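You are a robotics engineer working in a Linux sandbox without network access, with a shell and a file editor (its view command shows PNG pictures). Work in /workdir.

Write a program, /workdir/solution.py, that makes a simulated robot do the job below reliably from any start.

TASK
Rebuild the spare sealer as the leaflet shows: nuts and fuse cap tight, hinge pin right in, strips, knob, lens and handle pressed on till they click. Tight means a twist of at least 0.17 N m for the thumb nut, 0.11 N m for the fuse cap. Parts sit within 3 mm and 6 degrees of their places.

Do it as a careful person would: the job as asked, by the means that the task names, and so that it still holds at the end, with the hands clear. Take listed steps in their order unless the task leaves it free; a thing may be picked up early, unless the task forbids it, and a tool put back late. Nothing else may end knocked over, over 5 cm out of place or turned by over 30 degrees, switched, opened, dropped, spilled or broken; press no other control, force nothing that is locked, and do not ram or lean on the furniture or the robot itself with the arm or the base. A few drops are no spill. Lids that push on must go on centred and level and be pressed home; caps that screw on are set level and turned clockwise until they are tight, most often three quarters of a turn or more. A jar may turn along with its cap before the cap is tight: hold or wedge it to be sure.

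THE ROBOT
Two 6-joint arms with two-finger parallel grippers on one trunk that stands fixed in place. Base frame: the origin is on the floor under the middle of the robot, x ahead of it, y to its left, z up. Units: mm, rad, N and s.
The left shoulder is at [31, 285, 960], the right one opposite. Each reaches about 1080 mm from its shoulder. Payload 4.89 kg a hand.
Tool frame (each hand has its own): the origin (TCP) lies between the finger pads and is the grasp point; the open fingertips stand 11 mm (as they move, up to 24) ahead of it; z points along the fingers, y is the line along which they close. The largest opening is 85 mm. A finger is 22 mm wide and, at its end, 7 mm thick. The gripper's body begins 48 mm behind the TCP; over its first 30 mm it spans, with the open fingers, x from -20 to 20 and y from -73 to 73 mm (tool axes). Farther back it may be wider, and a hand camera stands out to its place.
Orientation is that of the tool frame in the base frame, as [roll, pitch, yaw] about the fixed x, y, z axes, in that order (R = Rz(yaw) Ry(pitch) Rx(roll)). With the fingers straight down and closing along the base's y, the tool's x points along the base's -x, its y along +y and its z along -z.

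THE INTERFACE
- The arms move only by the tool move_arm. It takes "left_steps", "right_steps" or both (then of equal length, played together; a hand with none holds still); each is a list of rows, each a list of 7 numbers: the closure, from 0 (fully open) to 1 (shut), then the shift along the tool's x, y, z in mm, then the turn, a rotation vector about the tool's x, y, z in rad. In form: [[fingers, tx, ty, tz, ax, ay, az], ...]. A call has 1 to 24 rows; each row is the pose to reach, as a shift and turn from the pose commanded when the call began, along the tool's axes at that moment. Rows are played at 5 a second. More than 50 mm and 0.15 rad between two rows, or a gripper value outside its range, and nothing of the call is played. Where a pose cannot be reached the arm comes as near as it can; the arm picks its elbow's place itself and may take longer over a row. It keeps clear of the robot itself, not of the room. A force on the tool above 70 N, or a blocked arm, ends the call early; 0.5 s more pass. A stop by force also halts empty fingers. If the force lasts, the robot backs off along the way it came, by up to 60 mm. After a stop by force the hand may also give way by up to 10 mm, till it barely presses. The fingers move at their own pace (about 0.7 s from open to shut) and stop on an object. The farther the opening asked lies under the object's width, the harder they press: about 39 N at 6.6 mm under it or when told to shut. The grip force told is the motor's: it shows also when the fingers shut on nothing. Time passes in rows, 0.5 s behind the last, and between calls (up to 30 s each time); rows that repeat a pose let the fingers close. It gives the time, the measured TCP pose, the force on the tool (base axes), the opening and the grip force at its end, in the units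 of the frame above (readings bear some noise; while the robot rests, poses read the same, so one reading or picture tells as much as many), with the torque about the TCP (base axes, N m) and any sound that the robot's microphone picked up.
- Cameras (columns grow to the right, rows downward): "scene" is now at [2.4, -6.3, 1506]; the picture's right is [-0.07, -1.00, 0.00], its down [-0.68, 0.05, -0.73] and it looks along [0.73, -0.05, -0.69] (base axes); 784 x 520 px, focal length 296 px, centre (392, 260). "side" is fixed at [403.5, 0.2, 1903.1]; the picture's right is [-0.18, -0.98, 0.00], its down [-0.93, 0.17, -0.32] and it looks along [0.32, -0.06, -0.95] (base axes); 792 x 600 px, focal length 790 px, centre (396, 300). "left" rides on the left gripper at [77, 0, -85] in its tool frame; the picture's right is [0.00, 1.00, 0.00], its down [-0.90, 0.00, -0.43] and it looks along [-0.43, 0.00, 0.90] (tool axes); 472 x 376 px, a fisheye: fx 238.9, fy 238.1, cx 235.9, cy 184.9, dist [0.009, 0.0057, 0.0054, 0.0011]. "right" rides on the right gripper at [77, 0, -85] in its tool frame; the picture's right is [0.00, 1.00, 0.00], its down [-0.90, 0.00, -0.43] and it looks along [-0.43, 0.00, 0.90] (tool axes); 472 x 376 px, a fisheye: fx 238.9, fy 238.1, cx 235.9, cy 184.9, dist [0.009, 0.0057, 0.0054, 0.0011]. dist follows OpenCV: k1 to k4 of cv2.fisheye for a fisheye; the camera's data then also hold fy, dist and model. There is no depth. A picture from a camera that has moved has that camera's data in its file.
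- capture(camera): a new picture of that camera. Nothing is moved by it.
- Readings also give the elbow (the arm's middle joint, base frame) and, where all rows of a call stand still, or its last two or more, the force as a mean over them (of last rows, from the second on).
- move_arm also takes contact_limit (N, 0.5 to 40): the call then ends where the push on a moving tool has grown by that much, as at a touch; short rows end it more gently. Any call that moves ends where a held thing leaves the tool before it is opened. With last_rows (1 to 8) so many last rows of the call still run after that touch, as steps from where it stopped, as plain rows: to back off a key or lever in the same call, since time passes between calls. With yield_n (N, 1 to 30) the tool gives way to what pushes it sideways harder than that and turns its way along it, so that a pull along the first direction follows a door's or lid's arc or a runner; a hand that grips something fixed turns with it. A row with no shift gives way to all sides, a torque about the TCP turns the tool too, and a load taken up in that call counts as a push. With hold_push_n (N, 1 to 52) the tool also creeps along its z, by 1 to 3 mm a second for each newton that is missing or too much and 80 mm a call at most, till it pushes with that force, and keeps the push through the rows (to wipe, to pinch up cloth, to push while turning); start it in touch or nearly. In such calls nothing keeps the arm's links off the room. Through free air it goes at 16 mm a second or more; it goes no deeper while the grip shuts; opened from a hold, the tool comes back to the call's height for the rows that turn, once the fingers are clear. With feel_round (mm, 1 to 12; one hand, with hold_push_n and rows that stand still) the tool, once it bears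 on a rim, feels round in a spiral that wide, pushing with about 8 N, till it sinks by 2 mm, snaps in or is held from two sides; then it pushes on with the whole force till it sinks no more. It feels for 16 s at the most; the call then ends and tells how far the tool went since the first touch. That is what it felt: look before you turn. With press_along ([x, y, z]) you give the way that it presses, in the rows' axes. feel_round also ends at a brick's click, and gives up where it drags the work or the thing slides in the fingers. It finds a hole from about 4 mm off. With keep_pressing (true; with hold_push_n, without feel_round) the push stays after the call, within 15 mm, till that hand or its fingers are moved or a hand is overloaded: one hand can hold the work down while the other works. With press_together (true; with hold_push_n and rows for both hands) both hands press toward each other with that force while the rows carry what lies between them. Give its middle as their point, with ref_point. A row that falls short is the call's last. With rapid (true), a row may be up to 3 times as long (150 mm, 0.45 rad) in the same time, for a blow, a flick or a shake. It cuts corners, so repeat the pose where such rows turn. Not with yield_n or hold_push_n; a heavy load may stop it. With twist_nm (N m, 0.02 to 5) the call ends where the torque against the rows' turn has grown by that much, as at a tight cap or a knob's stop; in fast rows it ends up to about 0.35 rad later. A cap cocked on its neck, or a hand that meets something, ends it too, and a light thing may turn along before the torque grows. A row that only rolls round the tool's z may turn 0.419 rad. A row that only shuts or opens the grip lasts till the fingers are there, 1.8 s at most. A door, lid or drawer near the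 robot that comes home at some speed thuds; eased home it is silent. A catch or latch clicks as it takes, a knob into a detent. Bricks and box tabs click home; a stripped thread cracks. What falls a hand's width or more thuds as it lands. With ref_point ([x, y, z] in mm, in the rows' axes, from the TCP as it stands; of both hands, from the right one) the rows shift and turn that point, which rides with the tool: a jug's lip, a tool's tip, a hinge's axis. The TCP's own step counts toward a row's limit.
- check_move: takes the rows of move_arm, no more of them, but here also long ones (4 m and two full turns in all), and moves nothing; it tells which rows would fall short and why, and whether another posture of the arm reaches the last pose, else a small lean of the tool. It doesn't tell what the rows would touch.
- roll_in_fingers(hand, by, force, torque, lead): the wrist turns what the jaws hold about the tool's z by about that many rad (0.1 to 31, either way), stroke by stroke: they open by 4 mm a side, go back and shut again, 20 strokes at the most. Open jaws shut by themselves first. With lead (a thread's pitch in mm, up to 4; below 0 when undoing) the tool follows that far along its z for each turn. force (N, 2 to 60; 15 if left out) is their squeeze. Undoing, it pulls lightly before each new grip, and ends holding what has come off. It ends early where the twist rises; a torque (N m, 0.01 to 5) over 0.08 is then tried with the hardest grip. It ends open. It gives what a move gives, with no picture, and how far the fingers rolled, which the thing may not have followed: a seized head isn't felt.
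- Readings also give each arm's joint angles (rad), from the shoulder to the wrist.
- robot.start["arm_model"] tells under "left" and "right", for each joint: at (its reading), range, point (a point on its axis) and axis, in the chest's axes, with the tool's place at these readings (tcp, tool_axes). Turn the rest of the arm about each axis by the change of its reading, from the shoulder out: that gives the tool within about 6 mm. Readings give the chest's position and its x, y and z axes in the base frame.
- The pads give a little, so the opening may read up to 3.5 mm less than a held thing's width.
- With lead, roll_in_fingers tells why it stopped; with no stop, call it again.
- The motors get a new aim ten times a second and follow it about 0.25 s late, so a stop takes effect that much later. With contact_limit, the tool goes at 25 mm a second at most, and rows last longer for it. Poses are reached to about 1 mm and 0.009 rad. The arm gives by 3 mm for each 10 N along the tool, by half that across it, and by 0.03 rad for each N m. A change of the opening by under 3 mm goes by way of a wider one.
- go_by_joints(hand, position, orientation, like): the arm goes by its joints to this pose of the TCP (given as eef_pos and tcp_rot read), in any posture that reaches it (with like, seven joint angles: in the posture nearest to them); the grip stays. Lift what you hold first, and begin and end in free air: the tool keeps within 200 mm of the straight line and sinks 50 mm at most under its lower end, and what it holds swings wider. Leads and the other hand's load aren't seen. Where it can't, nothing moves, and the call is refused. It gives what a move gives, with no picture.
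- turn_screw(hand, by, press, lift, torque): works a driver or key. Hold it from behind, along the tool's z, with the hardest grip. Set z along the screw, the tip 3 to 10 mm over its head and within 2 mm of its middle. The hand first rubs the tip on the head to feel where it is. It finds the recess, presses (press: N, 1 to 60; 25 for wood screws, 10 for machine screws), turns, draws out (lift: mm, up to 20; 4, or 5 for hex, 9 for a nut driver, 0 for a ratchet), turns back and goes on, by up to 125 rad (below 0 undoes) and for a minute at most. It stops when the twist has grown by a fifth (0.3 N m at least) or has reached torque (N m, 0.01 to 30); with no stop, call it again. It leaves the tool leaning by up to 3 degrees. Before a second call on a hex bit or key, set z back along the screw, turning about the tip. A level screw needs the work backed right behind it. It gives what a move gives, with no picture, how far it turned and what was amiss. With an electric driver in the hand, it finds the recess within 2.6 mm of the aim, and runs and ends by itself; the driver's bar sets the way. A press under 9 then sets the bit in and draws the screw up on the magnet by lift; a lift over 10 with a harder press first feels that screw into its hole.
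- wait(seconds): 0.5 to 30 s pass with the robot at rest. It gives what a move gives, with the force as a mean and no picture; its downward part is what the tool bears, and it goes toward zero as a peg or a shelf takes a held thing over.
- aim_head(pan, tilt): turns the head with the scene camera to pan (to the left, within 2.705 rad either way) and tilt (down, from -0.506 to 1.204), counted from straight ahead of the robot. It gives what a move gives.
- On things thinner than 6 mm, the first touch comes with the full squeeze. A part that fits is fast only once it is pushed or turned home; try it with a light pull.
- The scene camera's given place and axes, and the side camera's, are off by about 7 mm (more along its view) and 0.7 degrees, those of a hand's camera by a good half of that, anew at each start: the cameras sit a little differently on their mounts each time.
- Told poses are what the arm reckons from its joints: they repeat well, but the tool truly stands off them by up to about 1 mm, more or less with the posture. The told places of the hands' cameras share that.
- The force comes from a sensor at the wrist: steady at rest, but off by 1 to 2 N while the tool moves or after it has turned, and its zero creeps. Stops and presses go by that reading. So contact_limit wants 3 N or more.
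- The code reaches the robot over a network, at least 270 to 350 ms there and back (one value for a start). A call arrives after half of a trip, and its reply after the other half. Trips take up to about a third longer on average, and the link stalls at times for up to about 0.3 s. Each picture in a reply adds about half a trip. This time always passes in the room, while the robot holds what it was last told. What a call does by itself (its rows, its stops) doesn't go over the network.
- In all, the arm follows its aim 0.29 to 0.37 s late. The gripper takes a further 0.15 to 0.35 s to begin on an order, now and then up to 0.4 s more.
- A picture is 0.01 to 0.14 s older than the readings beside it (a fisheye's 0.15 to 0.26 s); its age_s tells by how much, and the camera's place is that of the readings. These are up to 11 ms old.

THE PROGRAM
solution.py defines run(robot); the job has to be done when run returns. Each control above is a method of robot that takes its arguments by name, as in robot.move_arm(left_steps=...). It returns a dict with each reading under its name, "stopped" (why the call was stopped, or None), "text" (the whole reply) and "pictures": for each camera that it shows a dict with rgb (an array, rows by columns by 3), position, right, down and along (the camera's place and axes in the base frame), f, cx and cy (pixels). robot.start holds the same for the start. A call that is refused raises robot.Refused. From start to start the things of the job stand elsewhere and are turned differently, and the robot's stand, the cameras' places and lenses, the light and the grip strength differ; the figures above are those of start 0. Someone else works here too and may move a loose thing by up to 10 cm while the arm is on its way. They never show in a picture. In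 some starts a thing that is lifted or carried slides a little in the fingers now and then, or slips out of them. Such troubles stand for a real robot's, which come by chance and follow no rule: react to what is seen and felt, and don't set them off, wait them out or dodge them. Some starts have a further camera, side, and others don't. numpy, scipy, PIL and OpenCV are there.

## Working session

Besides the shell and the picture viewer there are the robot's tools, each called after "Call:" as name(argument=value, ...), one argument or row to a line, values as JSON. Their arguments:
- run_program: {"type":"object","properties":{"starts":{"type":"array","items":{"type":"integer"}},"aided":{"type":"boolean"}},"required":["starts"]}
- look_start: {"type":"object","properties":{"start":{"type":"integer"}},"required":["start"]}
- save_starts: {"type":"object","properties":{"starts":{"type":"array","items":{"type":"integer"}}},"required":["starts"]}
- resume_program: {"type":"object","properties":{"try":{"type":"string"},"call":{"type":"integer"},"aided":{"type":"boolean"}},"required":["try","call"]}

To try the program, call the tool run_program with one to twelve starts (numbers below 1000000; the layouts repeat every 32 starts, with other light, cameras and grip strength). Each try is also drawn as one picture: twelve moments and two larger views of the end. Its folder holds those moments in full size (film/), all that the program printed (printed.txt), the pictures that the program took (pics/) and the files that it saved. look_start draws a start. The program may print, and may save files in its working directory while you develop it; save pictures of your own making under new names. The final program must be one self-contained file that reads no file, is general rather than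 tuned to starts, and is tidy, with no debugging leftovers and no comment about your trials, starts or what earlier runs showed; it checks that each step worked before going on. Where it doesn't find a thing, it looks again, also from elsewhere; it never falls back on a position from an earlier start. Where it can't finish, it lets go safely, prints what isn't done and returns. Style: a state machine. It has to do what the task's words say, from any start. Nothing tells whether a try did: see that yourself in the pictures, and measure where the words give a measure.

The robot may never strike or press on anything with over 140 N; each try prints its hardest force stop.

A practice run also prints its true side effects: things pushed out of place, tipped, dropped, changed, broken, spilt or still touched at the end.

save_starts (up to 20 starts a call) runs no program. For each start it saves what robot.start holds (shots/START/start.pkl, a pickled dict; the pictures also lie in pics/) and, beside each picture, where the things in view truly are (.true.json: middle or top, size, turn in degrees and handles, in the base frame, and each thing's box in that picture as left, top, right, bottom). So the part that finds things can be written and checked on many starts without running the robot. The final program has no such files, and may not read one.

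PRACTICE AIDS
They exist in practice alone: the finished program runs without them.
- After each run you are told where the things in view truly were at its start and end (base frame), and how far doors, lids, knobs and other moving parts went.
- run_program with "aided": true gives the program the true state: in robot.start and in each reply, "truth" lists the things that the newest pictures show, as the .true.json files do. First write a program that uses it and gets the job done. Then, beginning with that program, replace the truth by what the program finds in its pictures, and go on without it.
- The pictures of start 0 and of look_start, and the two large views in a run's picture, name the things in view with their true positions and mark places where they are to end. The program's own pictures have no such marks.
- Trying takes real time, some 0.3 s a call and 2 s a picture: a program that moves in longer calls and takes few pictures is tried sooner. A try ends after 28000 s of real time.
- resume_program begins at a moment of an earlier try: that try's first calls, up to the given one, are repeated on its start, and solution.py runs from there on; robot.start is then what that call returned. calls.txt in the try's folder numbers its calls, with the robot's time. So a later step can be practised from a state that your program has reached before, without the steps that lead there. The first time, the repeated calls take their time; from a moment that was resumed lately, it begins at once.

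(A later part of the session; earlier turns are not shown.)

```bash
cd /workdir; cat dev/p4_plan.py
```

```text
# --------------------------------------------------------------------------
# Obstacles, as heights over the bench
# --------------------------------------------------------------------------
MAP_X, MAP_Y = np.arange(-420, 460), np.arange(-760, 760)
MARGINS = (1, 3, 5, 9)                     # sideways clearances ...
CRAMPED = np.array([0.0, 0.5, 1.6, 5.0, np.inf])   # ... and the cost of lacking none, one, ... or all of them


def relief(solids):
    """The heights of the solids, in tenths of a mm, on a 1 mm grid."""
    heights = np.zeros((len(MAP_X), len(MAP_Y)), np.int16)
    for shape in (Shape(s) for s in solids if s.colour):
        reach = np.abs(shape.R[0]) @ shape.half[0]
        i, j = (slice(*np.searchsorted(axis, [c - r, c + r + 1]))
                for axis, c, r in zip((MAP_X, MAP_Y), shape.centre[0], reach))
        grid = lattice(MAP_X[i], MAP_Y[j], 600)
        top = np.maximum(600 - shape.cast(grid.reshape(-1, 3), -Z)[0], 0).reshape(grid.shape[:2])
        heights[i, j] = np.maximum(heights[i, j], top * 10)
    return heights


def cells(points):
    i = np.clip(points[..., 0] + np.float32(0.5 - MAP_X[0]), 0, len(MAP_X) - 1).astype(np.int32)
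    j = np.clip(points[..., 1] + np.float32(0.5 - MAP_Y[0]), 0, len(MAP_Y) - 1).astype(np.int32)
    return i * len(MAP_Y) + j


def widened(image, radius):
    shape = cv2.MORPH_ELLIPSE if radius < 10 else cv2.MORPH_RECT
    return cv2.dilate(image, cv2.getStructuringElement(shape, (2 * radius + 1,) * 2))


def skin(shape, spacing):
    """Points all over the surface of a shape."""
    found = []
    for s in shape.solids:
        axes = [np.linspace(-1, 1, int(np.ceil(2 * h / spacing)) + 1) for h in s.half]
        p = np.stack(np.meshgrid(*axes), axis=-1).reshape(-1, 3)
        p = p[np.abs(p).max(1) > 0.999]
        if s.is_round:
            p[:, :2] = unit(p[:, :2]) * np.abs(p[:, :2]).max(1, keepdims=True)
        found.append(apply(s.T, p * s.half))
    points = np.vstack(found)
    return points[shape.distance(points) > -0.4]


@lru_cache(maxsize=64)
def hull(width, play):
    """Points on a gripper that opens from a width by some play; the foremost come first."""
    solids = gripper(width + play).solids
    pads = skin(Shape(*solids[0:2], *solids[6:8]), 7.5) + Z * (tip_ahead(width) - tip_ahead(width + play))
    pads = pads[(pads[:, 2] > tip_ahead(width) - 9) | (np.abs(pads[:, 0]) > 10)]
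    inner = pads[np.abs(pads[:, 1]) < (width + play) / 2 + 0.1] * (1, width / max(width + play, 1), 1)
    points = np.vstack([pads, inner, skin(Shape(*solids[2:6], *solids[8:12]), 15), skin(Shape(*solids[12:]), 36)])
    return points[np.argsort(-points[:, 2], kind='stable')].astype(np.float32)


class Terrain:
    def __init__(self, heights, shunned=()):
        self.heights, self.shunned = heights.ravel(), shunned
        layers = [heights]
        for radius in np.diff((0, *MARGINS)):
            layers.append(widened(layers[-1], radius))
        self.near = cv2.merge(layers[1:]).reshape(-1, len(MARGINS))
        self.wide = widened(layers[-1], 10).ravel()
        self.far = widened(layers[-1], 55).ravel()

    def cramp(self, tools, points):
        """The cost of having so little room at each pose; infinite where the points touch something."""
        lacking = np.zeros(len(tools), int)
        for some in np.split(points, (16, 80, 240, 400)):
            todo = np.flatnonzero(lacking < len(MARGINS))
            for batch in np.array_split(todo, len(todo) // 2000 + 1):
                p = carried(tools[batch], some)
                low = self.near.take(cells(p), axis=0) > (p[..., 2:] * 10 - 12).astype(np.int16)
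                lacking[batch] = np.maximum(lacking[batch], low.any(1).sum(1))
        return CRAMPED[lacking] + sum(3 * ramp(norm((tools - T) @ (50, 0, -100, 1)), 40, 15) for T in self.shunned)

    def rise(self, tools, points):
        """By how much each pose must be lifted for the points to pass well over everything."""
        p = carried(tools, points)
        return (self.wide[cells(p)] / 10 + 14 - p[..., 2]).max(1)


# --------------------------------------------------------------------------
# What an arm can reach
# --------------------------------------------------------------------------
ARM_BASE = np.array([60.0, -420.0, 960.0])     # of the right arm; the left one is its mirror image
UPPER_ARM, FOREARM, SIDESTEP, WRIST, TOOL = 425.0, 392.0, 134.0, 100.0, 242.0
ROLL_LIMIT = 2.88
MOST_TILT = 61 * DEG


class Arm:
    def __init__(self, name, bench):
        self.name, self.side = name, 1 if name == 'left' else -1
        self.bench = bench                 # the bench frame in the base frame, as this arm reckons it
        self.mirror = np.array([1, -self.side, 1])

    @property
    def base(self):
        return apply(inverse(self.bench), ARM_BASE * self.mirror)

    def posture(self, tools):
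        """For poses of the tool: the last joint's angle, the reach to spare and points in wrist and forearm."""
        tools = self.bench @ tools
        x, z, p = (tools[:, :3, k] * self.mirror for k in (0, 2, 3))
        wrist = p - TOOL * z - ARM_BASE
        pan = np.arctan2(wrist[:, 1], wrist[:, 0]) - np.arcsin(np.minimum(SIDESTEP / norm(wrist[:, :2]), 1))
        across = np.c_[-np.sin(pan), np.cos(pan), 0 * pan]
        out = unit(np.cross(z, across))
        roll = np.arctan2(np.sum(np.cross(x, out) * z, 1), -np.sum(x * out, 1))
        knuckle = wrist - WRIST * out
        end = knuckle - SIDESTEP * across
        spare = np.minimum(UPPER_ARM + FOREARM - norm(end), norm(end) - 230)
        links = np.stack([wrist, knuckle, end, 0.8 * end], axis=1)
        return roll, spare, apply(inverse(self.bench), (links + ARM_BASE) * self.mirror)

    def strain(self, tools, terrain, retreat=np.zeros(3)):
        """The cost of taking each pose and retreating from it; infinite where the arm cannot."""
        roll, spare, links = self.posture(tools)
        spare = np.minimum(spare, self.posture(pose(retreat) @ tools)[1])
        tilt = np.arccos(np.clip(-tools[:, 2, 2], -1, 1))
        able = (spare > 2) & (np.abs(roll) < ROLL_LIMIT) & (tilt < MOST_TILT)
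        able &= (links[..., 2] - 72 > terrain.far[cells(links)] / 10).all(1)
        cost = np.square(tilt / (35 * DEG)) + 1.5 * ramp(spare, 25, 0) ** 2 + 0.06 * roll ** 2
        return np.where(able, cost, np.inf)

    def route(self, start, goal, terrain, points):
        """Poses from above the start to above the goal that keep the points clear and the wrist in range."""
        rolls = self.posture(np.array([start, goal]))[0]
        a, b = start[:3, 2], goal[:3, 2]
        tilt = unit(np.cross(a, b)) * np.arctan2(norm(np.cross(a, b)), a @ b)
        way = goal[:3, 3] - start[:3, 3]
        length = norm(way) + 150 * (norm(tilt) + abs(rolls[1] - rolls[0]))
        shares = np.linspace(0, 1, int(length / 12) + 2)
        path = np.array([pose(start[:3, 3] + s * way, turn(tilt * s) @ start[:3, :3]) for s in shares])
        spins = self.side * (self.posture(path)[0] - np.interp(shares, (0, 1), rolls))
        path = np.array([T @ flat(0, 0, 0, spin) for T, spin in zip(path, spins)])
        for _ in range(4):
            least = path[:, 2, 3] + terrain.rise(path, points)
            z = np.maximum(path[:, 2, 3], (least - 0.6 * length * np.abs(shares - shares[:, None])).max(1))
            path[:, 2, 3] = np.minimum(np.maximum.accumulate(z), np.maximum.accumulate(z[::-1])[::-1])
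            inward = (self.base - path[:, :3, 3])[:, :2]
            lack = np.maximum(4 - self.posture(path)[1], 0) * np.sign(norm(inward) - 600)
            path[:, :2, 3] += 1.1 * lack[:, None] * unit(inward)
        return path

    def viewpoint(self, target, eye, terrain):
        """The tool pose that shows the target from as near the wanted eye as may be, and its cost."""
        target, eye = np.asarray(target, float), np.asarray(eye, float)
        inward = unit((self.base - eye) * (1, 1, 0))
        mounts = np.array([flat(0, 0, 0, a * DEG) @ pose(R=turn(-X * lean)) @ inverse(CAMERA)
                           for a in range(0, 360, 10) for lean in (0.05, 0.2)])
        tools, costs = [], []
        for back, up in product((0, 20, 45, 80, 120, 180, 260), (0, 40, 90)):
            place = eye + back * inward + up * Z
            along = unit(target - place)
            right = unit(np.cross(X, along))
            tools.append(pose(place, np.c_[right, np.cross(along, right), along]) @ mounts)
            costs.append(np.full(len(mounts), (back + up) / 25))
        tools = np.vstack(tools)
        costs = np.concatenate(costs) + self.strain(tools, terrain)
        able = np.isfinite(costs)
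        costs[able] += np.where(terrain.rise(tools[able], hull(OPENING, 0)) > 0, np.inf, 0)
        return tools[costs.argmin()], costs.min()

    def resting(self):
        """A pose drawn back to the arm's own side, high over everything."""
        place = self.base + (260, self.side * 330, 170)
        return pose(place, turn(Z * self.side * 65 * DEG) @ DOWN)


# --------------------------------------------------------------------------
# Choosing how to hold a part
# --------------------------------------------------------------------------
RELEASE = 4                                # the fingers let go by opening this much
DETOUR = 2.0                               # the cost of setting a part down on the way


def holds_on(kind, grip, side, pitch):
    """Tool poses in a part's frame with the pads on a grip's faces, and their costs."""
    length, height = np.ptp(grip.along), np.ptp(grip.up)
    face = lattice(np.arange(grip.along[0], grip.along[1] + 1), np.arange(*grip.up, 0.5) + 0.25, 0)
    face = face.reshape(-1, 3)[:, [0, 2, 1]]
    enough = 2 * min(height, 13) * min(length + 1, PAD[0])
    R = turn(Y * pitch) @ turn(Z * side) @ DOWN
    top = Z * np.clip(np.mean(grip.up) + 30 * np.cos(pitch), *grip.up)
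    if length > 50:
        places = [(top + X * x, abs(x) * kind.shape.radius / 3000) for x in range(-90, 91, 10)
                  if grip.along[0] <= x <= grip.along[1]]
    else:
        offsets = np.array([4, 7, 10, 13, 16, 20][:6 if abs(np.sin(2 * pitch)) > 0.6 else 2]) * (1 + length / 30)
        places = [(top + R[:, 0] * a, min(abs(a), 8) / 5) for a in (0, *offsets, *-offsets)]
    for (place, cost), depth in product(places, (2.5, 4, 5.5, 7, 8.5, 10, 11.5, 13.5, 16, 19, 22)):
        tip = place + depth * R[:, 2]
        q = (face - tip) @ R
        touch = np.sum((np.abs(q[:, 0]) < PAD[0] / 2 - 0.5) & (q[:, 2] < 0) & (q[:, 2] > -PAD[1])) / enough
        if touch > 0.28:
            G = pose(grip.place, turn(grip.turned)) @ pose(tip - tip_ahead(grip.width) * R[:, 2], R)
            yield G, cost + 5 * (1 - min(touch, 1)) ** 2 + 0.3 / touch


@lru_cache(maxsize=None)
def holds(kind):
    """The ways to hold a part: tool poses in its frame, widths, costs and whether it can be fitted so."""
    found = []
    for grip in kind.grips:
        main = grip is kind.grips[0]
        points = hull(grip.width + 8, 0)
        tips = points[points[:, 2] > points[0, 2] - 0.1]
        behind = points[(points[:, 2] < -45) & (points[:, 2] > -135) & (np.abs(points[:, 1]) < 25)]
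        pitches = [a * DEG for a in np.arange(-180, 180, 7.5) if abs(a) <= grip.pitch]
        for side, pitch in product((0,) if main and kind.turns > 1 else (0, np.pi), pitches):
            for G, cost in holds_on(kind, grip, side, pitch):
                if kind.shape.distance(apply(G, tips)).min() > 1.4 and kind.shape.distance(apply(G, behind)).min() > 6:
                    found.append((G, grip.width, cost + 1.5 * (not main), main))
    return tuple(np.array(column) for column in zip(*found))


class Site:
    """A pose of a part, with each arm's best tool pose and its cost for each way of holding it there."""

    def __init__(self, kind, T, arms, terrain, play=12, retreat=Z * 50, leans=(0,), aloft=False):
        G, width, own_cost, main = holds(kind)
        self.kind, self.T, self.play, self.aloft = kind, T, play, aloft
        self.turns = np.vstack([about(Z * (kind.grips[0].up[1] - 5), X * a * DEG) @ kind.likenesses for a in leans])
        poses = T @ self.turns
        up = poses[:, 2, :3] @ G[:, :3, :3]
        apt = (-up[..., 2] > np.cos(MOST_TILT)) & (main[:, None] | (self.turns[:, 2, 2] > 0.999))
        if kind.turns == ROUND:
            apt &= np.abs(up[..., 1]) < 0.1
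        hold, like = np.nonzero(apt)
        tools = poses[like] @ G[hold]
        strains = [arm.strain(tools, terrain, retreat) for arm in arms]
        able = np.isfinite(strains).any(0)
        cost = own_cost[hold] / 2 + 10 * np.abs(self.turns[like, 1, 2]) + 2 * np.abs(tools[:, 2, 1])
        for w in set(width):
            some = able & (width[hold] == w)
            cost[some] += terrain.cramp(tools[some], hull(w, play))
        eyes = (tools @ CAMERA)[:, :3, 3] + retreat
        cost += 1.5 * (TALL.cast(eyes, apply(T, kind.shape.middle) - eyes).min(0) < 0.9)
        self.cost, self.like = {}, {}
        for arm, strain in zip(arms, strains):
            table = np.full(apt.shape, np.inf)
            table[hold, like] = cost + strain
            self.cost[arm], self.like[arm] = table.min(1), table.argmin(1)

    def only(self, allowed, *arms):
        """The same site with just some of the holds, and of the arms."""
        site = copy(self)
        site.cost = {arm: np.where(allowed & (arm in arms), cost, np.inf) for arm, cost in self.cost.items()}
        return site

    @property
    def least(self):
        return min(cost.min() for cost in self.cost.values())


class Leg:
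    """The best way to carry a part from one site to another in one hold."""

    def __init__(self, source, goal):
        costs = {arm: source.cost[arm] + goal.cost[arm] for arm in source.cost}
        self.hand = min(costs, key=lambda arm: costs[arm].min())
        self.number = number = costs[self.hand].argmin()
        self.cost = costs[self.hand][number]
        self.hold, self.width = (column[number] for column in holds(source.kind)[:2])
        self.turn_at_source, self.turn_at_goal = (site.turns[site.like[self.hand][number]] for site in (source, goal))
        self.source, self.goal = source, goal

    def gripped(self, H):
        """A part's pose in the tool frame once the closing fingers have centred it."""
        pads = H @ self.hold
        H = about(Z * 15, np.cross(pads[:3, 1], Y)) @ H
        return shifted(H, -Y * apply(H @ self.hold, Z * 15)[1])


def total(legs):
    return sum(leg.cost + DETOUR for leg in legs) - DETOUR


def free_spots(kind, rests, terrain, arms, near):
    """Poses on the bare table, with room around them, that are handy for all of these arms."""
    places = lattice(np.arange(BENCH_X[0] + 55, 140, 20), np.arange(-480, 480, 20), 0).reshape(-1, 3)
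    ways, points = stances(kind, rests, 15), skin(kind.shape, 14)
    if kind is ELEMENT:                    # its ribbon can only be taken where it lies hollow
        yield from (T for T in RIBS if terrain.heights[cells(apply(T, points))].max() <= 10 * T[2, 3])
    for T in ways:
        spots = np.array([shifted(T, p - apply(T, kind.shape.middle) * (1, 1, 0)) for p in places])
        covered = carried(spots, points)
        free = (terrain.wide[cells(covered)].max(1) == 0) & (covered[..., 0].min(1) > BENCH_X[0] + 30)
        cost = norm((places - near)[:, :2]) / 8 + terrain.far[cells(places)] / 20 + np.where(free, 0, np.inf)
        cost += sum(np.maximum(norm((places - arm.base)[:, :2]) - 780, 0) for arm in arms)
        for _ in range(14 // len(ways) + 1):
            best = cost.argmin()
            if free[best]:
                yield spots[best]
            cost += 60 * (norm(places - places[best]) < 50)


def hand_overs(kind, arms, terrain):
    """Pairs of sites, low over the board, at which one hand gives a long part and the other takes it."""
    to_bench = inverse(arms[0].bench)
    place = np.array([-170, np.clip(apply(to_bench, X * 650)[1], -350, 350), 110])
    out = unit((place - to_bench[:3, 3]) * (1, 1, 0))
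    for way, roll in product((out, -out)[:3 - kind.turns], (45, -45, 135, -135)):
        T = pose(place, np.c_[way, np.cross(Z, way), Z] @ turn(X * roll * DEG)) @ pose(-kind.shape.middle)
        site = Site(kind, T, arms, terrain, 30, aloft=True)
        own, along = {}, {}
        for arm in arms:
            tools = T @ site.turns[site.like[arm]] @ holds(kind)[0]
            own[arm] = (np.abs(tools[:, :3, 2] @ out) < 0.01) & (tools[:, :3, 2] @ np.cross(out, Z) * arm.side > 0)
            along[arm] = (tools[:, :3, 3] - T[:3, 3]) @ out
        for (giver, taker), x in product((arms, arms[::-1]), (-50, -30, 30, 50)):
            yield (site.only(own[giver] & (np.abs(along[giver] - x) < 1), giver),
                   site.only(own[taker] & (np.abs(along[taker] - x) > 39), taker))


def best_way(source, goal, stops, count):
    """The cheapest legs to the goal by way of so many stops at most; a stop is a site to come to and one to leave."""
    stops = [stop for stop in stops if np.isfinite(stop[0].least + stop[1].least)]
    onward = [(goal, [])]

    def best_from(start):
        return min(([Leg(start, site), *legs] for site, legs in onward), key=total)

    for _ in range(count):
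        onward = [(goal, [])] + [(arrival, best_from(departure)) for arrival, departure in stops]
    return best_from(source)


def plan(step, T, arms, terrain):
    """The legs of the best way to bring a part from T to its place; their total is infinite if there is none."""
    kind, way = step.kind, step.seat[:3, 2]
    goal = Site(kind, shifted(step.seat, way * step.short), arms, terrain, RELEASE, way * (step.entry + 10))
    goal = goal.only(holds(kind)[3], *arms)
    leans = (0,) if kind.turns == ROUND else range(-24, 25, 8) if kind in (BAR, STRIP) else (-8, 0, 8)
    tumbled = bool(T[2, 2] < 0.7)
    options = []
    for play, penalty in ((12, 0), (7, 1.5), (4, 4)):
        source = Site(kind, T, arms, terrain, play, leans=leans)
        legs = [Leg(source, goal)]
        if total(legs) > max(5, source.least + goal.least + DETOUR):
            ends = [min(arms, key=lambda arm: site.cost[arm].min()) for site in (source, goal)]
            rests = [usual_rest(kind), *kind.rests * tumbled]
            spots, stops = list(free_spots(kind, rests, terrain, ends, T[:3, 3])), []
            if tumbled and kind.is_long:
                spots += free_spots(kind, rests, terrain, arms, T[:3, 3])
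                stops += hand_overs(kind, arms, terrain)
            stops += [(Site(kind, spot, arms, terrain),) * 2 for spot in spots]
            legs = best_way(source, goal, stops, 2 + 2 * tumbled)
        options.append((total(legs) + penalty, legs))
        if total(legs) < 6:
            break
    return min(options, key=lambda option: option[0])[1]


def way_down(leg, arms, terrain, near):
    """A leg that sets down the part as it is held."""
    kind = leg.source.kind
    in_hand = leg.goal.only(np.arange(len(holds(kind)[0])) == leg.number, leg.hand)
    spots = free_spots(kind, [usual_rest(kind), *kind.rests[:1]], terrain, [leg.hand], near)
    sites = [Site(kind, spot, arms, terrain, 7) for spot in spots] + [leg.source] * (not leg.source.aloft)
    return min((Leg(in_hand, site) for site in sites), key=lambda way: way.cost)


# --------------------------------------------------------------------------
# Pressing, dragging and turning
# --------------------------------------------------------------------------
def fingertips_on(top):
    """Tool poses that put the shut fingertips on a point from above."""
    tools = []
    slants = np.array([0, 8, -8, 16, -16, 25, -25, 35, -35]) * DEG
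    for yaw, pitch, roll in product(np.arange(0, 360, 22.5) * DEG, slants, slants):
        R = turn(Z * yaw) @ turn(Y * pitch) @ turn(X * roll) @ DOWN
        lowest = -np.sign(R[2].round(3)) * (PAD[0] / 2, 7.5, tip_ahead(0))
        tools += [pose(top - R @ (lowest + X * x), R) for x in ((0,) if pitch else (0, 8, -8))]
    return np.array(tools)


def pressing_pose(step, favoured, arms, terrain):
    """An arm, and its pose with the shut fingertips on a part that is home."""
    top = apply(step.seat, Z * (200 - step.kind.shape.paint(Z * 200, -Z)[1][0]))
    if step.fix is Fix.PUSH:
        turns = [turn(X * a * DEG) @ turn(Y * b * DEG) @ turn(Z * c) @ DOWN
                 for a, b, c in product(range(-40, 41, 10), range(-40, 1, 10), (0, np.pi))]
        tools = np.array([pose(top - 4 * Z - R @ (PAD[0] / 2 * np.sign(R[0, 0]), 0, tip_ahead(0)), R) for R in turns])
    else:
        tools = fingertips_on(top)
    cramp = terrain.cramp(tools, hull(0, 0))
    costs = {arm: arm.strain(tools, terrain, 20 * step.seat[:3, 2]) + cramp + (arm is not favoured) for arm in arms}
    arm = min(arms, key=lambda arm: costs[arm].min())
    if np.isinf(costs[arm].min()):
        raise Mishap('there is no room to press it')
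    return arm, tools[costs[arm].argmin()]


def dragging(step, T, arms, terrain):
    """An arm, its pose on top of a hemmed-in part and a shift that brings the part to where it can be taken."""
    shape = step.kind.shape
    placed, points = Shape(*shape.moved(T)), apply(T, skin(shape, 4))
    above = apply(T, shape.middle) + Z * 200
    top, bottom = above - Z * placed.paint(above, -Z)[1][0], points[:, 2].min()
    tools = fingertips_on(top)
    points = points[terrain.heights[cells(points)] < 10 * points[:, 2] + 15]
    tipping = max(0.5 * (top[2] - bottom) - 4, 0)
    options = []
    for way in (turn(Z * a * DEG) @ X for a in range(0, 360, 10 if shape.radius > 60 else 30)):
        if placed.distance(np.r_[top[:2], bottom + 2] + way * tipping)[0] > 1:
            continue
        costs = {arm: 0 for arm in arms}
        for length in range(0, 160, 5):
            moved = points + way * length
            if np.any(terrain.heights[cells(moved)] > 10 * moved[:, 2] + 15) or moved[:, 0].min() < BENCH_X[0]:
                break
            if length in (0, 15, 35, 60, 100, 150):
                there = pose(way * length) @ tools
                cramp = terrain.cramp(there, hull(0, 0))
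                costs = {arm: np.maximum(costs[arm], arm.strain(there, terrain, Z * 50) + cramp) for arm in arms}
                arm = min(arms, key=lambda arm: costs[arm].min())
                if length and np.isfinite(costs[arm].min()):
                    cost = costs[arm].min() / 2 + length / 100 + Site(step.kind, shifted(T, way * length), arms, terrain).least
                    options.append((cost, arm, tools[costs[arm].argmin()], way * length))
    cost, *drag = min(options, key=lambda option: option[0], default=(np.inf,))
    return drag if np.isfinite(cost) else None


ARC_STEP = 2 * np.pi / 45


def screwing_arc(step, favoured, arms, terrain):
    """An arm, and its poses along the longest clockwise stroke on a nut or cap that is home."""
    grip = step.kind.grips[0]
    options = []
    for pitch in np.array([0, 5, -5, 10, -10, 18, -18]) * DEG:
        R = turn(Y * pitch) @ DOWN
        hold = pose(Z * max(grip.up[1] - 16, 1.5) - tip_ahead(grip.width) * R[:, 2], R)
        tools = np.array([step.seat @ flat(0, 0, 0, -k * ARC_STEP) @ hold for k in range(45)])
        room = np.isfinite(terrain.cramp(tools, hull(grip.width, 7)))
        for arm in arms:
            able = room & np.isfinite(arm.strain(tools, terrain, Z * 35))
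            for first in np.flatnonzero(able & ~np.roll(able, 1)):
                count = np.roll(able, -first).argmin()
                worth = count + 6 * (arm is favoured) - 40 * abs(pitch)
                options.append((worth, arm, np.roll(tools, -first, axis=0)[:count]))
    if not options:
        raise Mishap('there is no room to turn it')
    return max(options, key=lambda option: option[0])[1:]
```

```bash
cd /workdir; cat dev/p6_bench.py; cat dev/e_debug.py; cat dev/sm.py dev/lg.py dev/ov.py
```

```text
# --------------------------------------------------------------------------
# What lies where
# --------------------------------------------------------------------------
SEARCH_ORDER = (COVER, HANDLE, TIMER, BAR, ELEMENT, STRIP, ARM, LENS, NUT, BUFFER, BUSH, CAP, KNOB, PIN, FUSE)
RAISED = {BAR: (12,), ELEMENT: (8, 18), ARM: (10,), PIN: (10,)}    # heights of the racks for long parts
LEAST_SUPPORT = {ARM: 0.36, CAP: 0.38, NUT: 0.4, BAR: 0.4, BUFFER: 0.42, PIN: 0.44, FUSE: 0.47, TIMER: 0.5,
                 COVER: 0.5, KNOB: 0.5, LENS: 0.5, ELEMENT: 0.5, HANDLE: 0.55, STRIP: 0.55, BUSH: 0.55}


def laid_out(kind):
    """The stances in which a part is set out."""
    return [shifted(T, Z * z) for T in stances(kind, [usual_rest(kind)]) for z in (0, *RAISED.get(kind, ()))]


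def levelled(kind, T):
    """A long part's pose, rolled so that the faces for the pads stand upright."""
    if kind not in RAISED:
        return T
    axis = T[:3, 2 if kind is PIN else 0]
    return about(apply(T, kind.shape.middle), -axis * np.arctan(T[2, 1] / np.cross(axis, T[:3, 1])[2])) @ T


def settled(kind, T, heights):
    """A level pose lowered onto the ground, a long part leaning as it would; and whether that ground is uneven."""
    points, centre = skin(kind.shape, 5), apply(T, kind.shape.middle)
    uneven = np.ptp(heights[cells(apply(T, points))]) > 20
    poses, costs = T[None], np.zeros(1)
    if uneven and kind.is_long:
        tilts = np.array(list(product(range(-45, 46, 15 if kind in (COVER, HANDLE) else 45), range(-36, 37, 2)))) * DEG
        tilts = tilts[(tilts[:, 0] == 0) | (kind in (COVER, HANDLE))]
        poses = np.array([about(centre, b * np.cross(Z, T[:3, 0])) @ about(centre, a * T[:3, 0]) @ T for a, b in tilts])
        costs = 10 * norm(tilts)
    p = carried(poses, points)
    rise = (heights[cells(p)] / 10 - p[..., 2]).max(1)
    best = (rise + costs).argmin()
    return shifted(poses[best], Z * rise[best]), uneven


@dataclass(eq=False)
class Part:
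    kind: Kind
    T: np.ndarray = None                   # None while its place is not known
    fitted: bool = False

    @property
    def centre(self):
        return apply(self.T, self.kind.shape.middle)

    @property
    def solids(self):
        return [s for s in self.kind.shape.moved(self.T) if s.colour]


class Bench:
    def __init__(self, leaflet):
        self.leaflet = leaflet
        self.parts = [Part(step.kind) for step in STEPS]
        self.clutter = np.full((len(MAP_X), len(MAP_Y)), 650, np.int16)
        self.shunned = []                  # tool poses that have failed in the present step

    def fixed(self):
        return [*FIXTURES.solids, *LEAFLET_STAND.moved(self.leaflet)]

    def loose(self, without=None):
        return [s for part in self.parts if part is not without and part.T is not None for s in part.solids]

    def heights(self, without=None):
        return np.maximum(relief(self.fixed() + self.loose(without)), self.clutter)

    def terrain(self, without=None):
        return Terrain(self.heights(without), self.shunned)

    def airspace(self, without=None):
        """The terrain for passing over; it leaves room for small parts wherever they may have got to."""
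        return Terrain(np.maximum(self.heights(without), 330))

    def screens(self, place, radius, without=None):
        """The things that may hide what lies within a radius of a place."""
        solids = [s for s in self.fixed() + self.loose(without) if s.colour and s is not BODY]
        return Shape(BODY, *(s for s in solids if Shape(s).distance(place)[0] < radius + 50))

    def fit_leaflet(self, views):
        L = self.leaflet
        found = match(LEAFLET, L, views, (20, 20, 0, 0, 0.02, 0.1), (14, *COARSE), TALL, L[:3, 3], L[:3, :3], 700)
        if found.support > 0.3:
            self.leaflet = found.T

    def fit(self, part, T, views, leans):
        """Fit a part that lies near T to the views that show it best."""
        shape = part.kind.shape
        centre, probes = apply(T, shape.middle), apply(T, shape.edges[0][::5])
        screens = self.screens(centre, shape.radius, part)
        views = sorted(views, key=lambda v: norm(v.C[:3, 3] - centre) - 500 * v.shows(probes, screens).mean())[:5]
        sigma = (5, 5, 8 * leans, 0.05 * leans, 0.1 * leans, 0.1)
        return match(shape, T, views, sigma, COARSE, screens, axes=turn(Z * yaw_of(T)))

    def ranked(self, part, trials, views):
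        """The fits from trial poses that run into nothing else, the best first. A trial tells whether it may lean."""
        fits = sorted(((self.fit(part, T, views, leans), leans) for T, leans in trials), key=lambda f: -f[0].support)
        fits = [self.fit(part, m.T, views, leans) for m, leans in fits[:2]] + [m for m, _ in fits]
        solid, core = Shape(*SEALER.solids, *self.loose(part)), skin(part.kind.shape, 6)
        fits = [m for m in fits if m.seen > 0.8 and solid.distance(apply(m.T, core)).min() > -3]
        return sorted(fits, key=lambda m: -m.support)

    def confirm(self, part, views):
        """A part's pose from views of where it lay, or None if they show that it is gone."""
        shape = part.kind.shape
        found = match(shape, part.T, views, (2, 2, 0, 0, 0, 0.03), COARSE, self.screens(part.centre, shape.radius, part))
        if found.seen < 0.25:
            return part.T
        return found.T if found.support > 0.6 * LEAST_SUPPORT[part.kind] else None

    def seek(self, part, atlas):
        """The pose of a part that lies the way it was set out, or None."""
        shape = part.kind.shape
        taken = widened(relief(self.loose(part) + FEET + LEAFLET_STAND.moved(self.leaflet)), 3).ravel()
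        allowed = taken[cells(lattice(atlas.xs, atlas.ys, 0))] == 0
        trials = atlas.propose(shape, laid_out(part.kind), 4 if part.kind.is_long else 10, allowed)
        if part.kind in (ARM, TIMER, PIN):
            trials += [about(apply(T, shape.middle), Z * np.pi) @ T for T in trials[:3]]
        fits = self.ranked(part, [(T, part.kind in RAISED) for T in trials], atlas.views)
        return levelled(part.kind, fits[0].T) if fits and fits[0].support > LEAST_SUPPORT[part.kind] else None

    def hunt(self, part, atlas, allowed=True):
        """Fits for a part that may lie any way up and on anything, the best first."""
        kind, shape = part.kind, part.kind.shape
        spots = cells(lattice(atlas.xs, atlas.ys, 0))
        alike = [s for s in self.fixed() + self.loose(part) if s.colour in shape.colours and norm(s.half) < 190]
        allowed = allowed & (widened(relief(alike + LEAFLET_STAND.moved(self.leaflet)), 1).ravel()[spots] == 0)
        allowed &= cv2.erode(self.clutter, np.ones((5, 5))).ravel()[spots] == 0
        heights = cv2.erode(relief(self.fixed() + self.loose(part)), np.ones((5, 5))).ravel()
        high = heights[spots] > 300
        trials = []
        for rest in (np.zeros(3), *kind.rests):
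            for z, level in ((0, ~high), (DECK, high), *[(DECK / 2, True)] * kind.is_long):
                ways = [shifted(T, Z * z) for T in stances(kind, [rest])]
                trials += atlas.propose(shape, ways, 3, allowed & level) if np.any(allowed & level) else []
        trials += [about(apply(T, shape.middle), Z * np.pi) @ T for T in trials if kind.turns == 1 or abs(T[2, 2]) < 0.7]
        return self.ranked(part, [settled(kind, T, heights) for T in trials], atlas.views)

    def review(self, atlas):
        """Look for the loose parts that these views show to be gone from their places."""
        for part in self.parts:
            if part.T is not None and not part.fitted:
                views = [view for view in atlas.views if norm((view.C[:3, 3] - part.centre)[:2]) < 180]
                if self.confirm(part, views) is None:
                    found = self.seek(part, atlas)
                    part.T = part.T if found is None else found

    def atlas(self, views, x_span=BENCH_X, y_span=BENCH_Y):
        stand = Shape(*(Solid(s.T, s.half + 2.5, False, s.colour) for s in LEAFLET_STAND.moved(self.leaflet)))
        for view in views:
            view.blank(stand, view.C)
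        return Atlas(views, x_span, y_span, 2, TALL)

    def survey(self, views):
        """Find all parts that are not yet fitted, and whatever else lies on the table."""
        atlas = self.atlas(views)
        todo = sorted((p for p in self.parts if not p.fitted), key=lambda p: SEARCH_ORDER.index(p.kind))
        for part in todo:
            part.T = None
        for part in todo:
            part.T = self.seek(part, atlas)
        covered = np.ones(self.clutter.shape, np.uint8)
        table = cv2.resize(atlas.layer('table', 0), None, fx=2, fy=2)
        i, j = BENCH_X[0] - MAP_X[0], BENCH_Y[0] - MAP_Y[0]
        covered[i:i + table.shape[0], j:j + table.shape[1]] = table < 0.25
        covered[:i] = 0
        covered[widened(relief(self.fixed() + self.loose()), 9) > 0] = 0
        self.clutter = cv2.morphologyEx(covered, cv2.MORPH_OPEN, np.ones((9, 9))) * np.int16(550)
        self.clutter[i:, np.abs(MAP_Y) > 640] = 1100
        self.clutter[np.ix_(MAP_X > 90, np.abs(MAP_Y) > 660)] = 2900
import sys,pickle,time,traceback,os
np.set_printoptions(precision=2,suppress=True,linewidth=200)
def xyzr(T): return np.r_[T[:3,3],turn_vector(T[:3,:3])/DEG]
class Spy:
    def __init__(s,r): s.r=r; s.start=r.start; s.Refused=r.Refused; s.n=0; s.job=None; s.t=0; s.true=None; s.state=''
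    def truth(s,o):
        j=s.job
        if 'truth' in o and j.hand:
            tt=o['truth']; tt=tt['things'] if isinstance(tt,dict) else tt
            s.true=[apply(inverse(j.hand.bench),np.array(t['centre'],float)).round(1).tolist()+[round(t['yaw']-yaw_of(j.hand.bench)/DEG),t['tilt']] for t in tt if t['name']==j.step.kind.name]; return s.true
        return ''
    def move_arm(s,**k):
        s.n+=1; o=s.r.move_arm(**k); n='left' if 'left_steps' in k else 'right'; rows=k.pop(n+'_steps'); s.t=o['time']
        h=[h for h in s.job.hands if h.name==n][0]
        extra={a[-12:]:b for a,b in o.items() if not a.startswith(('left_','right_','chest','head')) and a not in('time','stopped','text','pictures','truth') and 'joints allow' not in a and 'stopped in' not in a}
        opt=' '.join(f'{a[:5]}{b}' for a,b in k.items() if a not in('press_along','rapid'))
        key=''.join(c for c in (o['stopped'] or '').split('):')[-1] if not c.isdigit())
        if key and key not in s.__dict__: s.__dict__[key]=1; print('STOP',o['stopped'])
        for w in ('click','crack','sound'):
            if w in o['text'] and w not in s.__dict__: s.__dict__[w]=1; print('TEXT',o['text'][max(o['text'].index(w)-80,0):][:200].replace('\n',' | '))
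        print(f"   #{s.n} t{o['time']:.0f} {n[0]}{len(rows)} {opt} >",apply(inverse(h.bench),np.array(o[n+'_eef_pos'])).round(1),'F',*o[n+'_force'],'M',*o[n+'_wrist_torque'],'g',o[n+'_finger_gap'],o[n+'_grasp_force'],(o['stopped'] or '').replace('stopped in ','').replace(f' ({n} hand)','')[:48],extra or '','REACH' if 'out of reach' in o['text'] else '')
        return o
    def capture(s,**k):
        s.n+=1; o=s.r.capture(**k); print(f'   #{s.n} capture',k['camera'],s.truth(o)); return o
    def __getattr__(s,a):
        s.n+=1; return getattr(s.r,a)
def _wrap(cls,name,before=None,after=None):
    f=getattr(cls,name)
    def g(self,*a,**k):
        c=before(self,*a,**k) if before else None
        r=f(self,*a,**k)
        if after: after(self,c,r,*a,**k)
        return r
    setattr(cls,name,g)
def _save(j,n):
    j.robot.state=n
    print(f'== {n} {j.index} {j.step.kind.name} t{j.robot.t} call{j.robot.n} cpu{time.process_time():.0f}')
    if n in('plan','finish') and j.bench:
        os.makedirs('st',exist_ok=True)
        pickle.dump(dict(index=j.index,trail=j.trail,history=[h.name for h in j.history[:-1]],hand=j.hand.name,parts=[(p.T,p.fitted) for p in j.bench.parts],L=j.bench.leaflet,clutter=cv2.imencode('.png',j.bench.clutter.astype(np.uint16))[1],hands=[(h.name,h.bench,h.mount,h.tint,h.parked) for h in j.hands]),open(f'st/{j.robot.n}.pkl','wb'))
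for _s in State:
    if hasattr(Job,_s.name.lower()): _wrap(Job,_s.name.lower(),lambda j,n=_s.name.lower():_save(j,n))
def _desc(legs): return 'NONE' if not np.isfinite(total(legs)) else '>'.join(f"{l.hand.name[0]}{l.cost:.0f}"+('' if l.width==l.source.kind.grips[0].width else f'w{l.width:.0f}')+('' if l.source.play in(12,30) else f'p{l.source.play}')+'^'*l.goal.aloft for l in legs)
_wrap(Job,'plan',None,lambda j,c,r:r in(State.PICK,State.DRAG) and print('PLAN',_desc(j.legs),'hold',j.leg.hold[:3,3],'pitch',round(np.arctan2(-j.leg.hold[0,2],-j.leg.hold[2,2])/DEG),'part',xyzr(j.part.T)))
def _pose(k,T): return f"{apply(T,k.shape.middle).round(1)} tilt {np.arccos(np.clip(T[2,2],-1,1))/DEG:.0f} dir {np.arctan2(*T[1::-1,2 if k.turns==ROUND else 0])/DEG:.0f}"
_wrap(Job,'fit_at_seat',None,lambda j,c,r,v:print('CHECK' if _spy.state=='check' else 'ATSEAT',len(v),np.array(j.step.offset(r.T)),round(r.support,2),round(r.seen,2)))
_wrap(Job,'identify',None,lambda j,c,r,a:print('FOUND',_pose(j.part.kind,j.part.T) if r else None,'true',_spy.true))
_wrap(Job,'tighten',None,lambda j,c,r,*a:print('TIGHT',r))
_wrap(Bench,'hunt',None,lambda b,c,r,p,*a:print('HUNT',len(r),*[f'{m.support:.2f} {_pose(p.kind,m.T)};' for m in r[:4]]))
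_wrap(Job,'see_held',lambda j,*a,**k:j.held,lambda j,c,r,*a,**k:print('HELD',j.held[:3,3]-c[:3,3],xyzr(j.held@inverse(c))[3:]))
_wrap(Job,'seat_in',None,lambda j,c,r,*a:print('SEAT',r[:3,3]-j.step.seat[:3,3],xyzr(r@inverse(j.step.seat))[5].round(2)))
_wrap(Job,'height_over',None,lambda j,c,r,seat:print('OVER',xyzr(inverse(seat@j.leg.turn_at_goal)@j.hand.actual@j.held)))
_wrap(Hand,'calibrate',None,lambda h,c,r,*a:print('CAL',xyzr(h.bench),xyzr(h.mount),r))
_wrap(Bench,'ranked',None,lambda b,c,r,*a:setattr(b,'fits',r))
_wrap(Bench,'seek',None,lambda b,c,r,p,*a:print('SEEK',p.kind.name,None if r is None else xyzr(r),np.array([m.support for m in b.fits[:4]])))
def _look(h,aim,v):
    print('      aim miss',(v.tool-h.T)[:3,3],xyzr(v.tool@inverse(h.T))[3:]) if _spy.state in('pick','insert') else None
_wrap(Hand,'look',lambda h:h.aim,_look)
_wrap(View,'__init__',None,lambda v,c,r,p,*a,**k:setattr(v,'pic',p))
def _keep(h,c,v):
    j=_spy.job; os.makedirs('vw',exist_ok=True); p={a:b for a,b in v.pic.items() if a!='rgb'}; p['png']=cv2.imencode('.png',np.asarray(v.pic['rgb'],np.uint8))[1]; v.n=_spy.n
    pickle.dump(dict(true=_spy.true,p=p,hand=h.name,B=h.bench,M=h.mount,gap=h.gap,tint=h.tint,T=h.T,held=j.held,index=j.index,state=_spy.state,parts=[(q.T,q.fitted) for q in j.bench.parts]),open(f'vw/{_spy.n}.pkl','wb'))
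_wrap(Hand,'look',None,_keep)
_match=match; _best={}
def match(shape,T,views,*a,**k):
    m=_match(shape,T,views,*a,**k)
    if len(views)==1 and _spy.job.legs and shape is _spy.job.step.kind.shape and _spy.state!='search' and m.support>_best.get(_spy.n,-1):
        _best[_spy.n]=m.support
        v=views[0]; im=cv2.resize(v.rgb[...,::-1],None,fx=2,fy=2,interpolation=cv2.INTER_CUBIC)
        for q in v.project(apply(m.T,shape.outline(apply(inverse(m.T),v.C[:3,3]))[0]))*2+.5:
            if np.abs(q).max()<3000: cv2.circle(im,tuple(np.round(q*16).astype(int)),10,(255,0,255),-1,cv2.LINE_AA,4)
        os.makedirs('ov',exist_ok=True); cv2.imwrite(f'ov/{_spy.n}.jpg',im); print(f'      match {m.support:.2f} seen {m.seen:.2f}',m.T[:3,3]-T[:3,3],xyzr(m.T@inverse(T))[3:])
    return m
RESUME=None
SAB=None
def _sabotage(j):
    """SAB: dict(drop=steps, noscrew, last)"""
    rng=np.random.default_rng(int(os.getcwd().split('start')[-1].split('_')[0])); todo=set(SAB.get('drop',())); follow=Hand.follow; carry=Job.carry; fin=Job.finish
    def f(h,poses,*a,**k):
        if getattr(h,'sab',0):
            h.sab=0; todo.discard(j.index); n=int(rng.uniform(0.1,0.9)*len(poses))+1; print('SABOTAGE',n,len(poses),poses[n-1][:3,3])
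            follow(h,poses[:n],*a,**k); follow(h,(poses[n:]+poses[-1:]*3)[:3],h.gap+8); h.jaws(0); return 'dropped on purpose'
        return follow(h,poses,*a,**k)
    def c(j,T): j.hand.sab=j.index in todo; carry(j,T)
    def finish(j):
        if j.index>=SAB.get('last',17) or j.held is not None: return fin(j)
        print('skip: GAVE UP'); j.index+=1; j.history,j.trail,j.bench.shunned=[],[],[]; return State.PLAN
    Hand.follow=f; Job.carry=c; Job.finish=finish
    if SAB.get('noscrew'):
        def screw(j): j.part.T=shifted(j.step.seat,Z*j.step.thread); j.part.fitted=True; j.index+=1; j.history,j.trail,j.bench.shunned=[],[],[]; return State.PLAN
        Job.screw=screw
def run(robot):
    global _spy,PATIENCE
    out=sys.stdout; sys.stdout=open('log.txt','w',buffering=1)
    _spy=Spy(robot); j=_spy.job=Job(_spy)
    if SAB: _sabotage(j); PATIENCE=SAB.get('patience',PATIENCE); j.index=SAB.get('first',0)
    if RESUME:
        d=pickle.load(open(RESUME,'rb')); j.index=d['index']; j.bench=Bench(d['L']); j.bench.clutter=cv2.imdecode(d['clutter'],-1).astype(np.int16)
        for p,(T,f) in zip(j.bench.parts,d['parts']): p.T,p.fitted=T,f
        for n,B,M,ti,pk in d['hands']:
            h=Hand(_spy,n,B); h.mount,h.tint,h.parked=M,ti,pk; j.hands.append(h)
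            if n==d['hand']: j.hand=h
        def go(): j.trail=d['trail']; j.history=[State[n] for n in d['history']]; return State.PLAN
        j.find_sealer=go
    try: j.run()
    except Exception: traceback.print_exc(file=sys.stdout); raise
    finally: sys.stdout=out
"""one line a step: sm.py RUN_GLOB [filter]"""
import sys,re,glob
num=lambda s:[float(x) for x in re.findall(r'-?\d+\.?\d*',s)]
for f in sorted(glob.glob(f'/workdir/runs/{sys.argv[1]}/log.txt')):
    out=[]; idx=None; last=''
    for l in open(f):
        l=re.sub(r' +',' ',l.strip()).replace('[ ','[').replace(' ]',']')
        if l.startswith('=='): last=l
        if l.startswith('== plan') and l.split()[2]!=idx: idx=l.split()[2]; out.append(f"{idx} {l.split()[-4]} #{l.split()[-2][4:]}")
        elif l.startswith('SEEK') and 'None' in l and not out: print('  ',l)
        elif not out:
            if re.match(r'[a-zN][a-z ]+:|Traceback|.*Error',l): print('  ',l[:100])
        elif l.startswith('PLAN'): out[-1]+=' '+l.split()[1]
        elif l.startswith('HELD'):
            n=num(l)
            if max(map(abs,n))>1.9: out[-1]+=f' H({n[0]:.0f},{n[2]:.0f},{n[4]:.0f}d)'
        elif l.startswith('OVER'):
            t=f' o{num(l)[2]:.0f}'.replace('-0','0')
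            if not out[-1].endswith(t) and not out[-1].endswith(t+' snap'): out[-1]+=t
        elif l.startswith('#'):
            out[-1]+=' feel'*('feel_' in l)+' SLIP'*('left the tool' in l)+''.join(' '+x for x in re.findall(r"heard': '([^']*)",l) if x!='thud')
        elif l.startswith('CHECK'): n=num(l); out[-1]+=f' C{n[0]:.0f}({n[1]:.1f},{n[2]:.1f}){n[3]*100:.0f}'
        elif l.startswith('TIGHT'): out[-1]+=' T'+l[6]
        elif l.startswith('SEEK'): out[-1]+=' moved:'+l.split('[')[0].split()[-1]
        elif l.startswith('FOUND'):
            a,b=l.split('true'); n=num(a); t=num(b); t=[t[i:i+5] for i in range(0,len(t),5)]
            if n and t: e=min(t,key=lambda q:sum((u-v)**2 for u,v in zip(q[:3],n))); out[-1]+=f" F(z{n[2]:.0f} t{n[3]:.0f}/{e[4]:.0f} e{sum((u-v)**2 for u,v in zip(e[:3],n))**.5:.0f})"
            else: out[-1]+=f' F(z{n[2]:.0f} t{n[3]:.0f})' if n else ' F-'
        elif re.match('== (drag|press|hand_over|set_down)',l): out[-1]+=' '+l.split()[1][:5].strip('_')
        elif l.startswith('Not fitted'): out[-1]+=' !UNFINISHED'
        elif re.match(r'[a-z][a-z ]+:|Traceback|.*Error',l): out[-1]+=' !'+('drop' if 'purpose' in l else l.split(':',1)[-1].replace('the ','').replace('it ','').strip()[:40])
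    print('--',f.split('/')[-2],*last.split()[1:3],*last.split()[-3:])
    pat=sys.argv[2] if len(sys.argv)>2 else ''
    for o in out:
        if re.search(pat,o): print(o[:int(sys.argv[3]) if len(sys.argv)>3 else 330])
"""lg.py RUN FROM_REGEX N [SKIP_REGEX]"""
import sys,re,glob
run,pat,n=sys.argv[1:4]; skip=sys.argv[4] if len(sys.argv)>4 else r'aim miss|      match'
for f in sorted(glob.glob(f'/workdir/runs/{run}/log.txt')):
    L=open(f).read().split('\n'); i=next((i for i,l in enumerate(L) if re.search(pat,l)),None)
    if i is None: continue
    k=int(n); L=[l for l in (L[i:] if k>0 else L[:i+1]) if not re.search(skip,l)]
    print('--',f.split('/')[-2])
    for l in (L[:k] if k>0 else L[k:]): print(re.sub(r' +',' ',re.sub(r"(, )?'[ (a-z]*hand\)': .*",'',l)).replace('the force on the tool changed by as much','TOUCH').replace('[ ','[').strip()[:170])
"""ov.py RUN MODE items; item = [run:]call or [run:]state.index[.k]"""
import sys,cv2,glob,re,numpy as np
from sheet import sheet
def calls(r,state,index):
    out=[];cur=None
    for l in open(r+'/log.txt'):
        if l.startswith('=='): cur=l.split()[1:3]
        elif ' capture ' in l and cur==[state,str(index)]: out.append(int(l.split()[0][1:]))
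    return out
if __name__=='__main__':
  run,mode,*ns=sys.argv[1:]
  ims=[]
  for n in ns:
    r=run
    if ':' in n: r,n=n.split(':'); r=r if 'start' in r else run[:9]+r
    r=glob.glob(f'/workdir/runs/{r}')[0]
    if '.' in n: a=n.split('.'); n=calls(r,a[0],a[1])[int(a[2]) if len(a)>2 else 0]
    f=glob.glob(f'{r}/ov/{n}.jpg')
    if f: im=cv2.imread(f[0])
    else:
        import pickle; im=cv2.resize(cv2.imdecode(pickle.load(open(f'{r}/vw/{n}.pkl','rb'))['p']['png'],1)[...,::-1],None,fx=2,fy=2,interpolation=cv2.INTER_CUBIC)
    ims.append({'c':im[290:600,317:627],'m':cv2.resize(im[150:710,192:752],(390,390),interpolation=cv2.INTER_AREA),'f':cv2.resize(im,(520,414),interpolation=cv2.INTER_AREA)}[mode])
  cv2.imwrite('/workdir/v/a.png',sheet(ims,min(len(ims),{'c':5,'m':4,'f':3}[mode]),1,ns))
```

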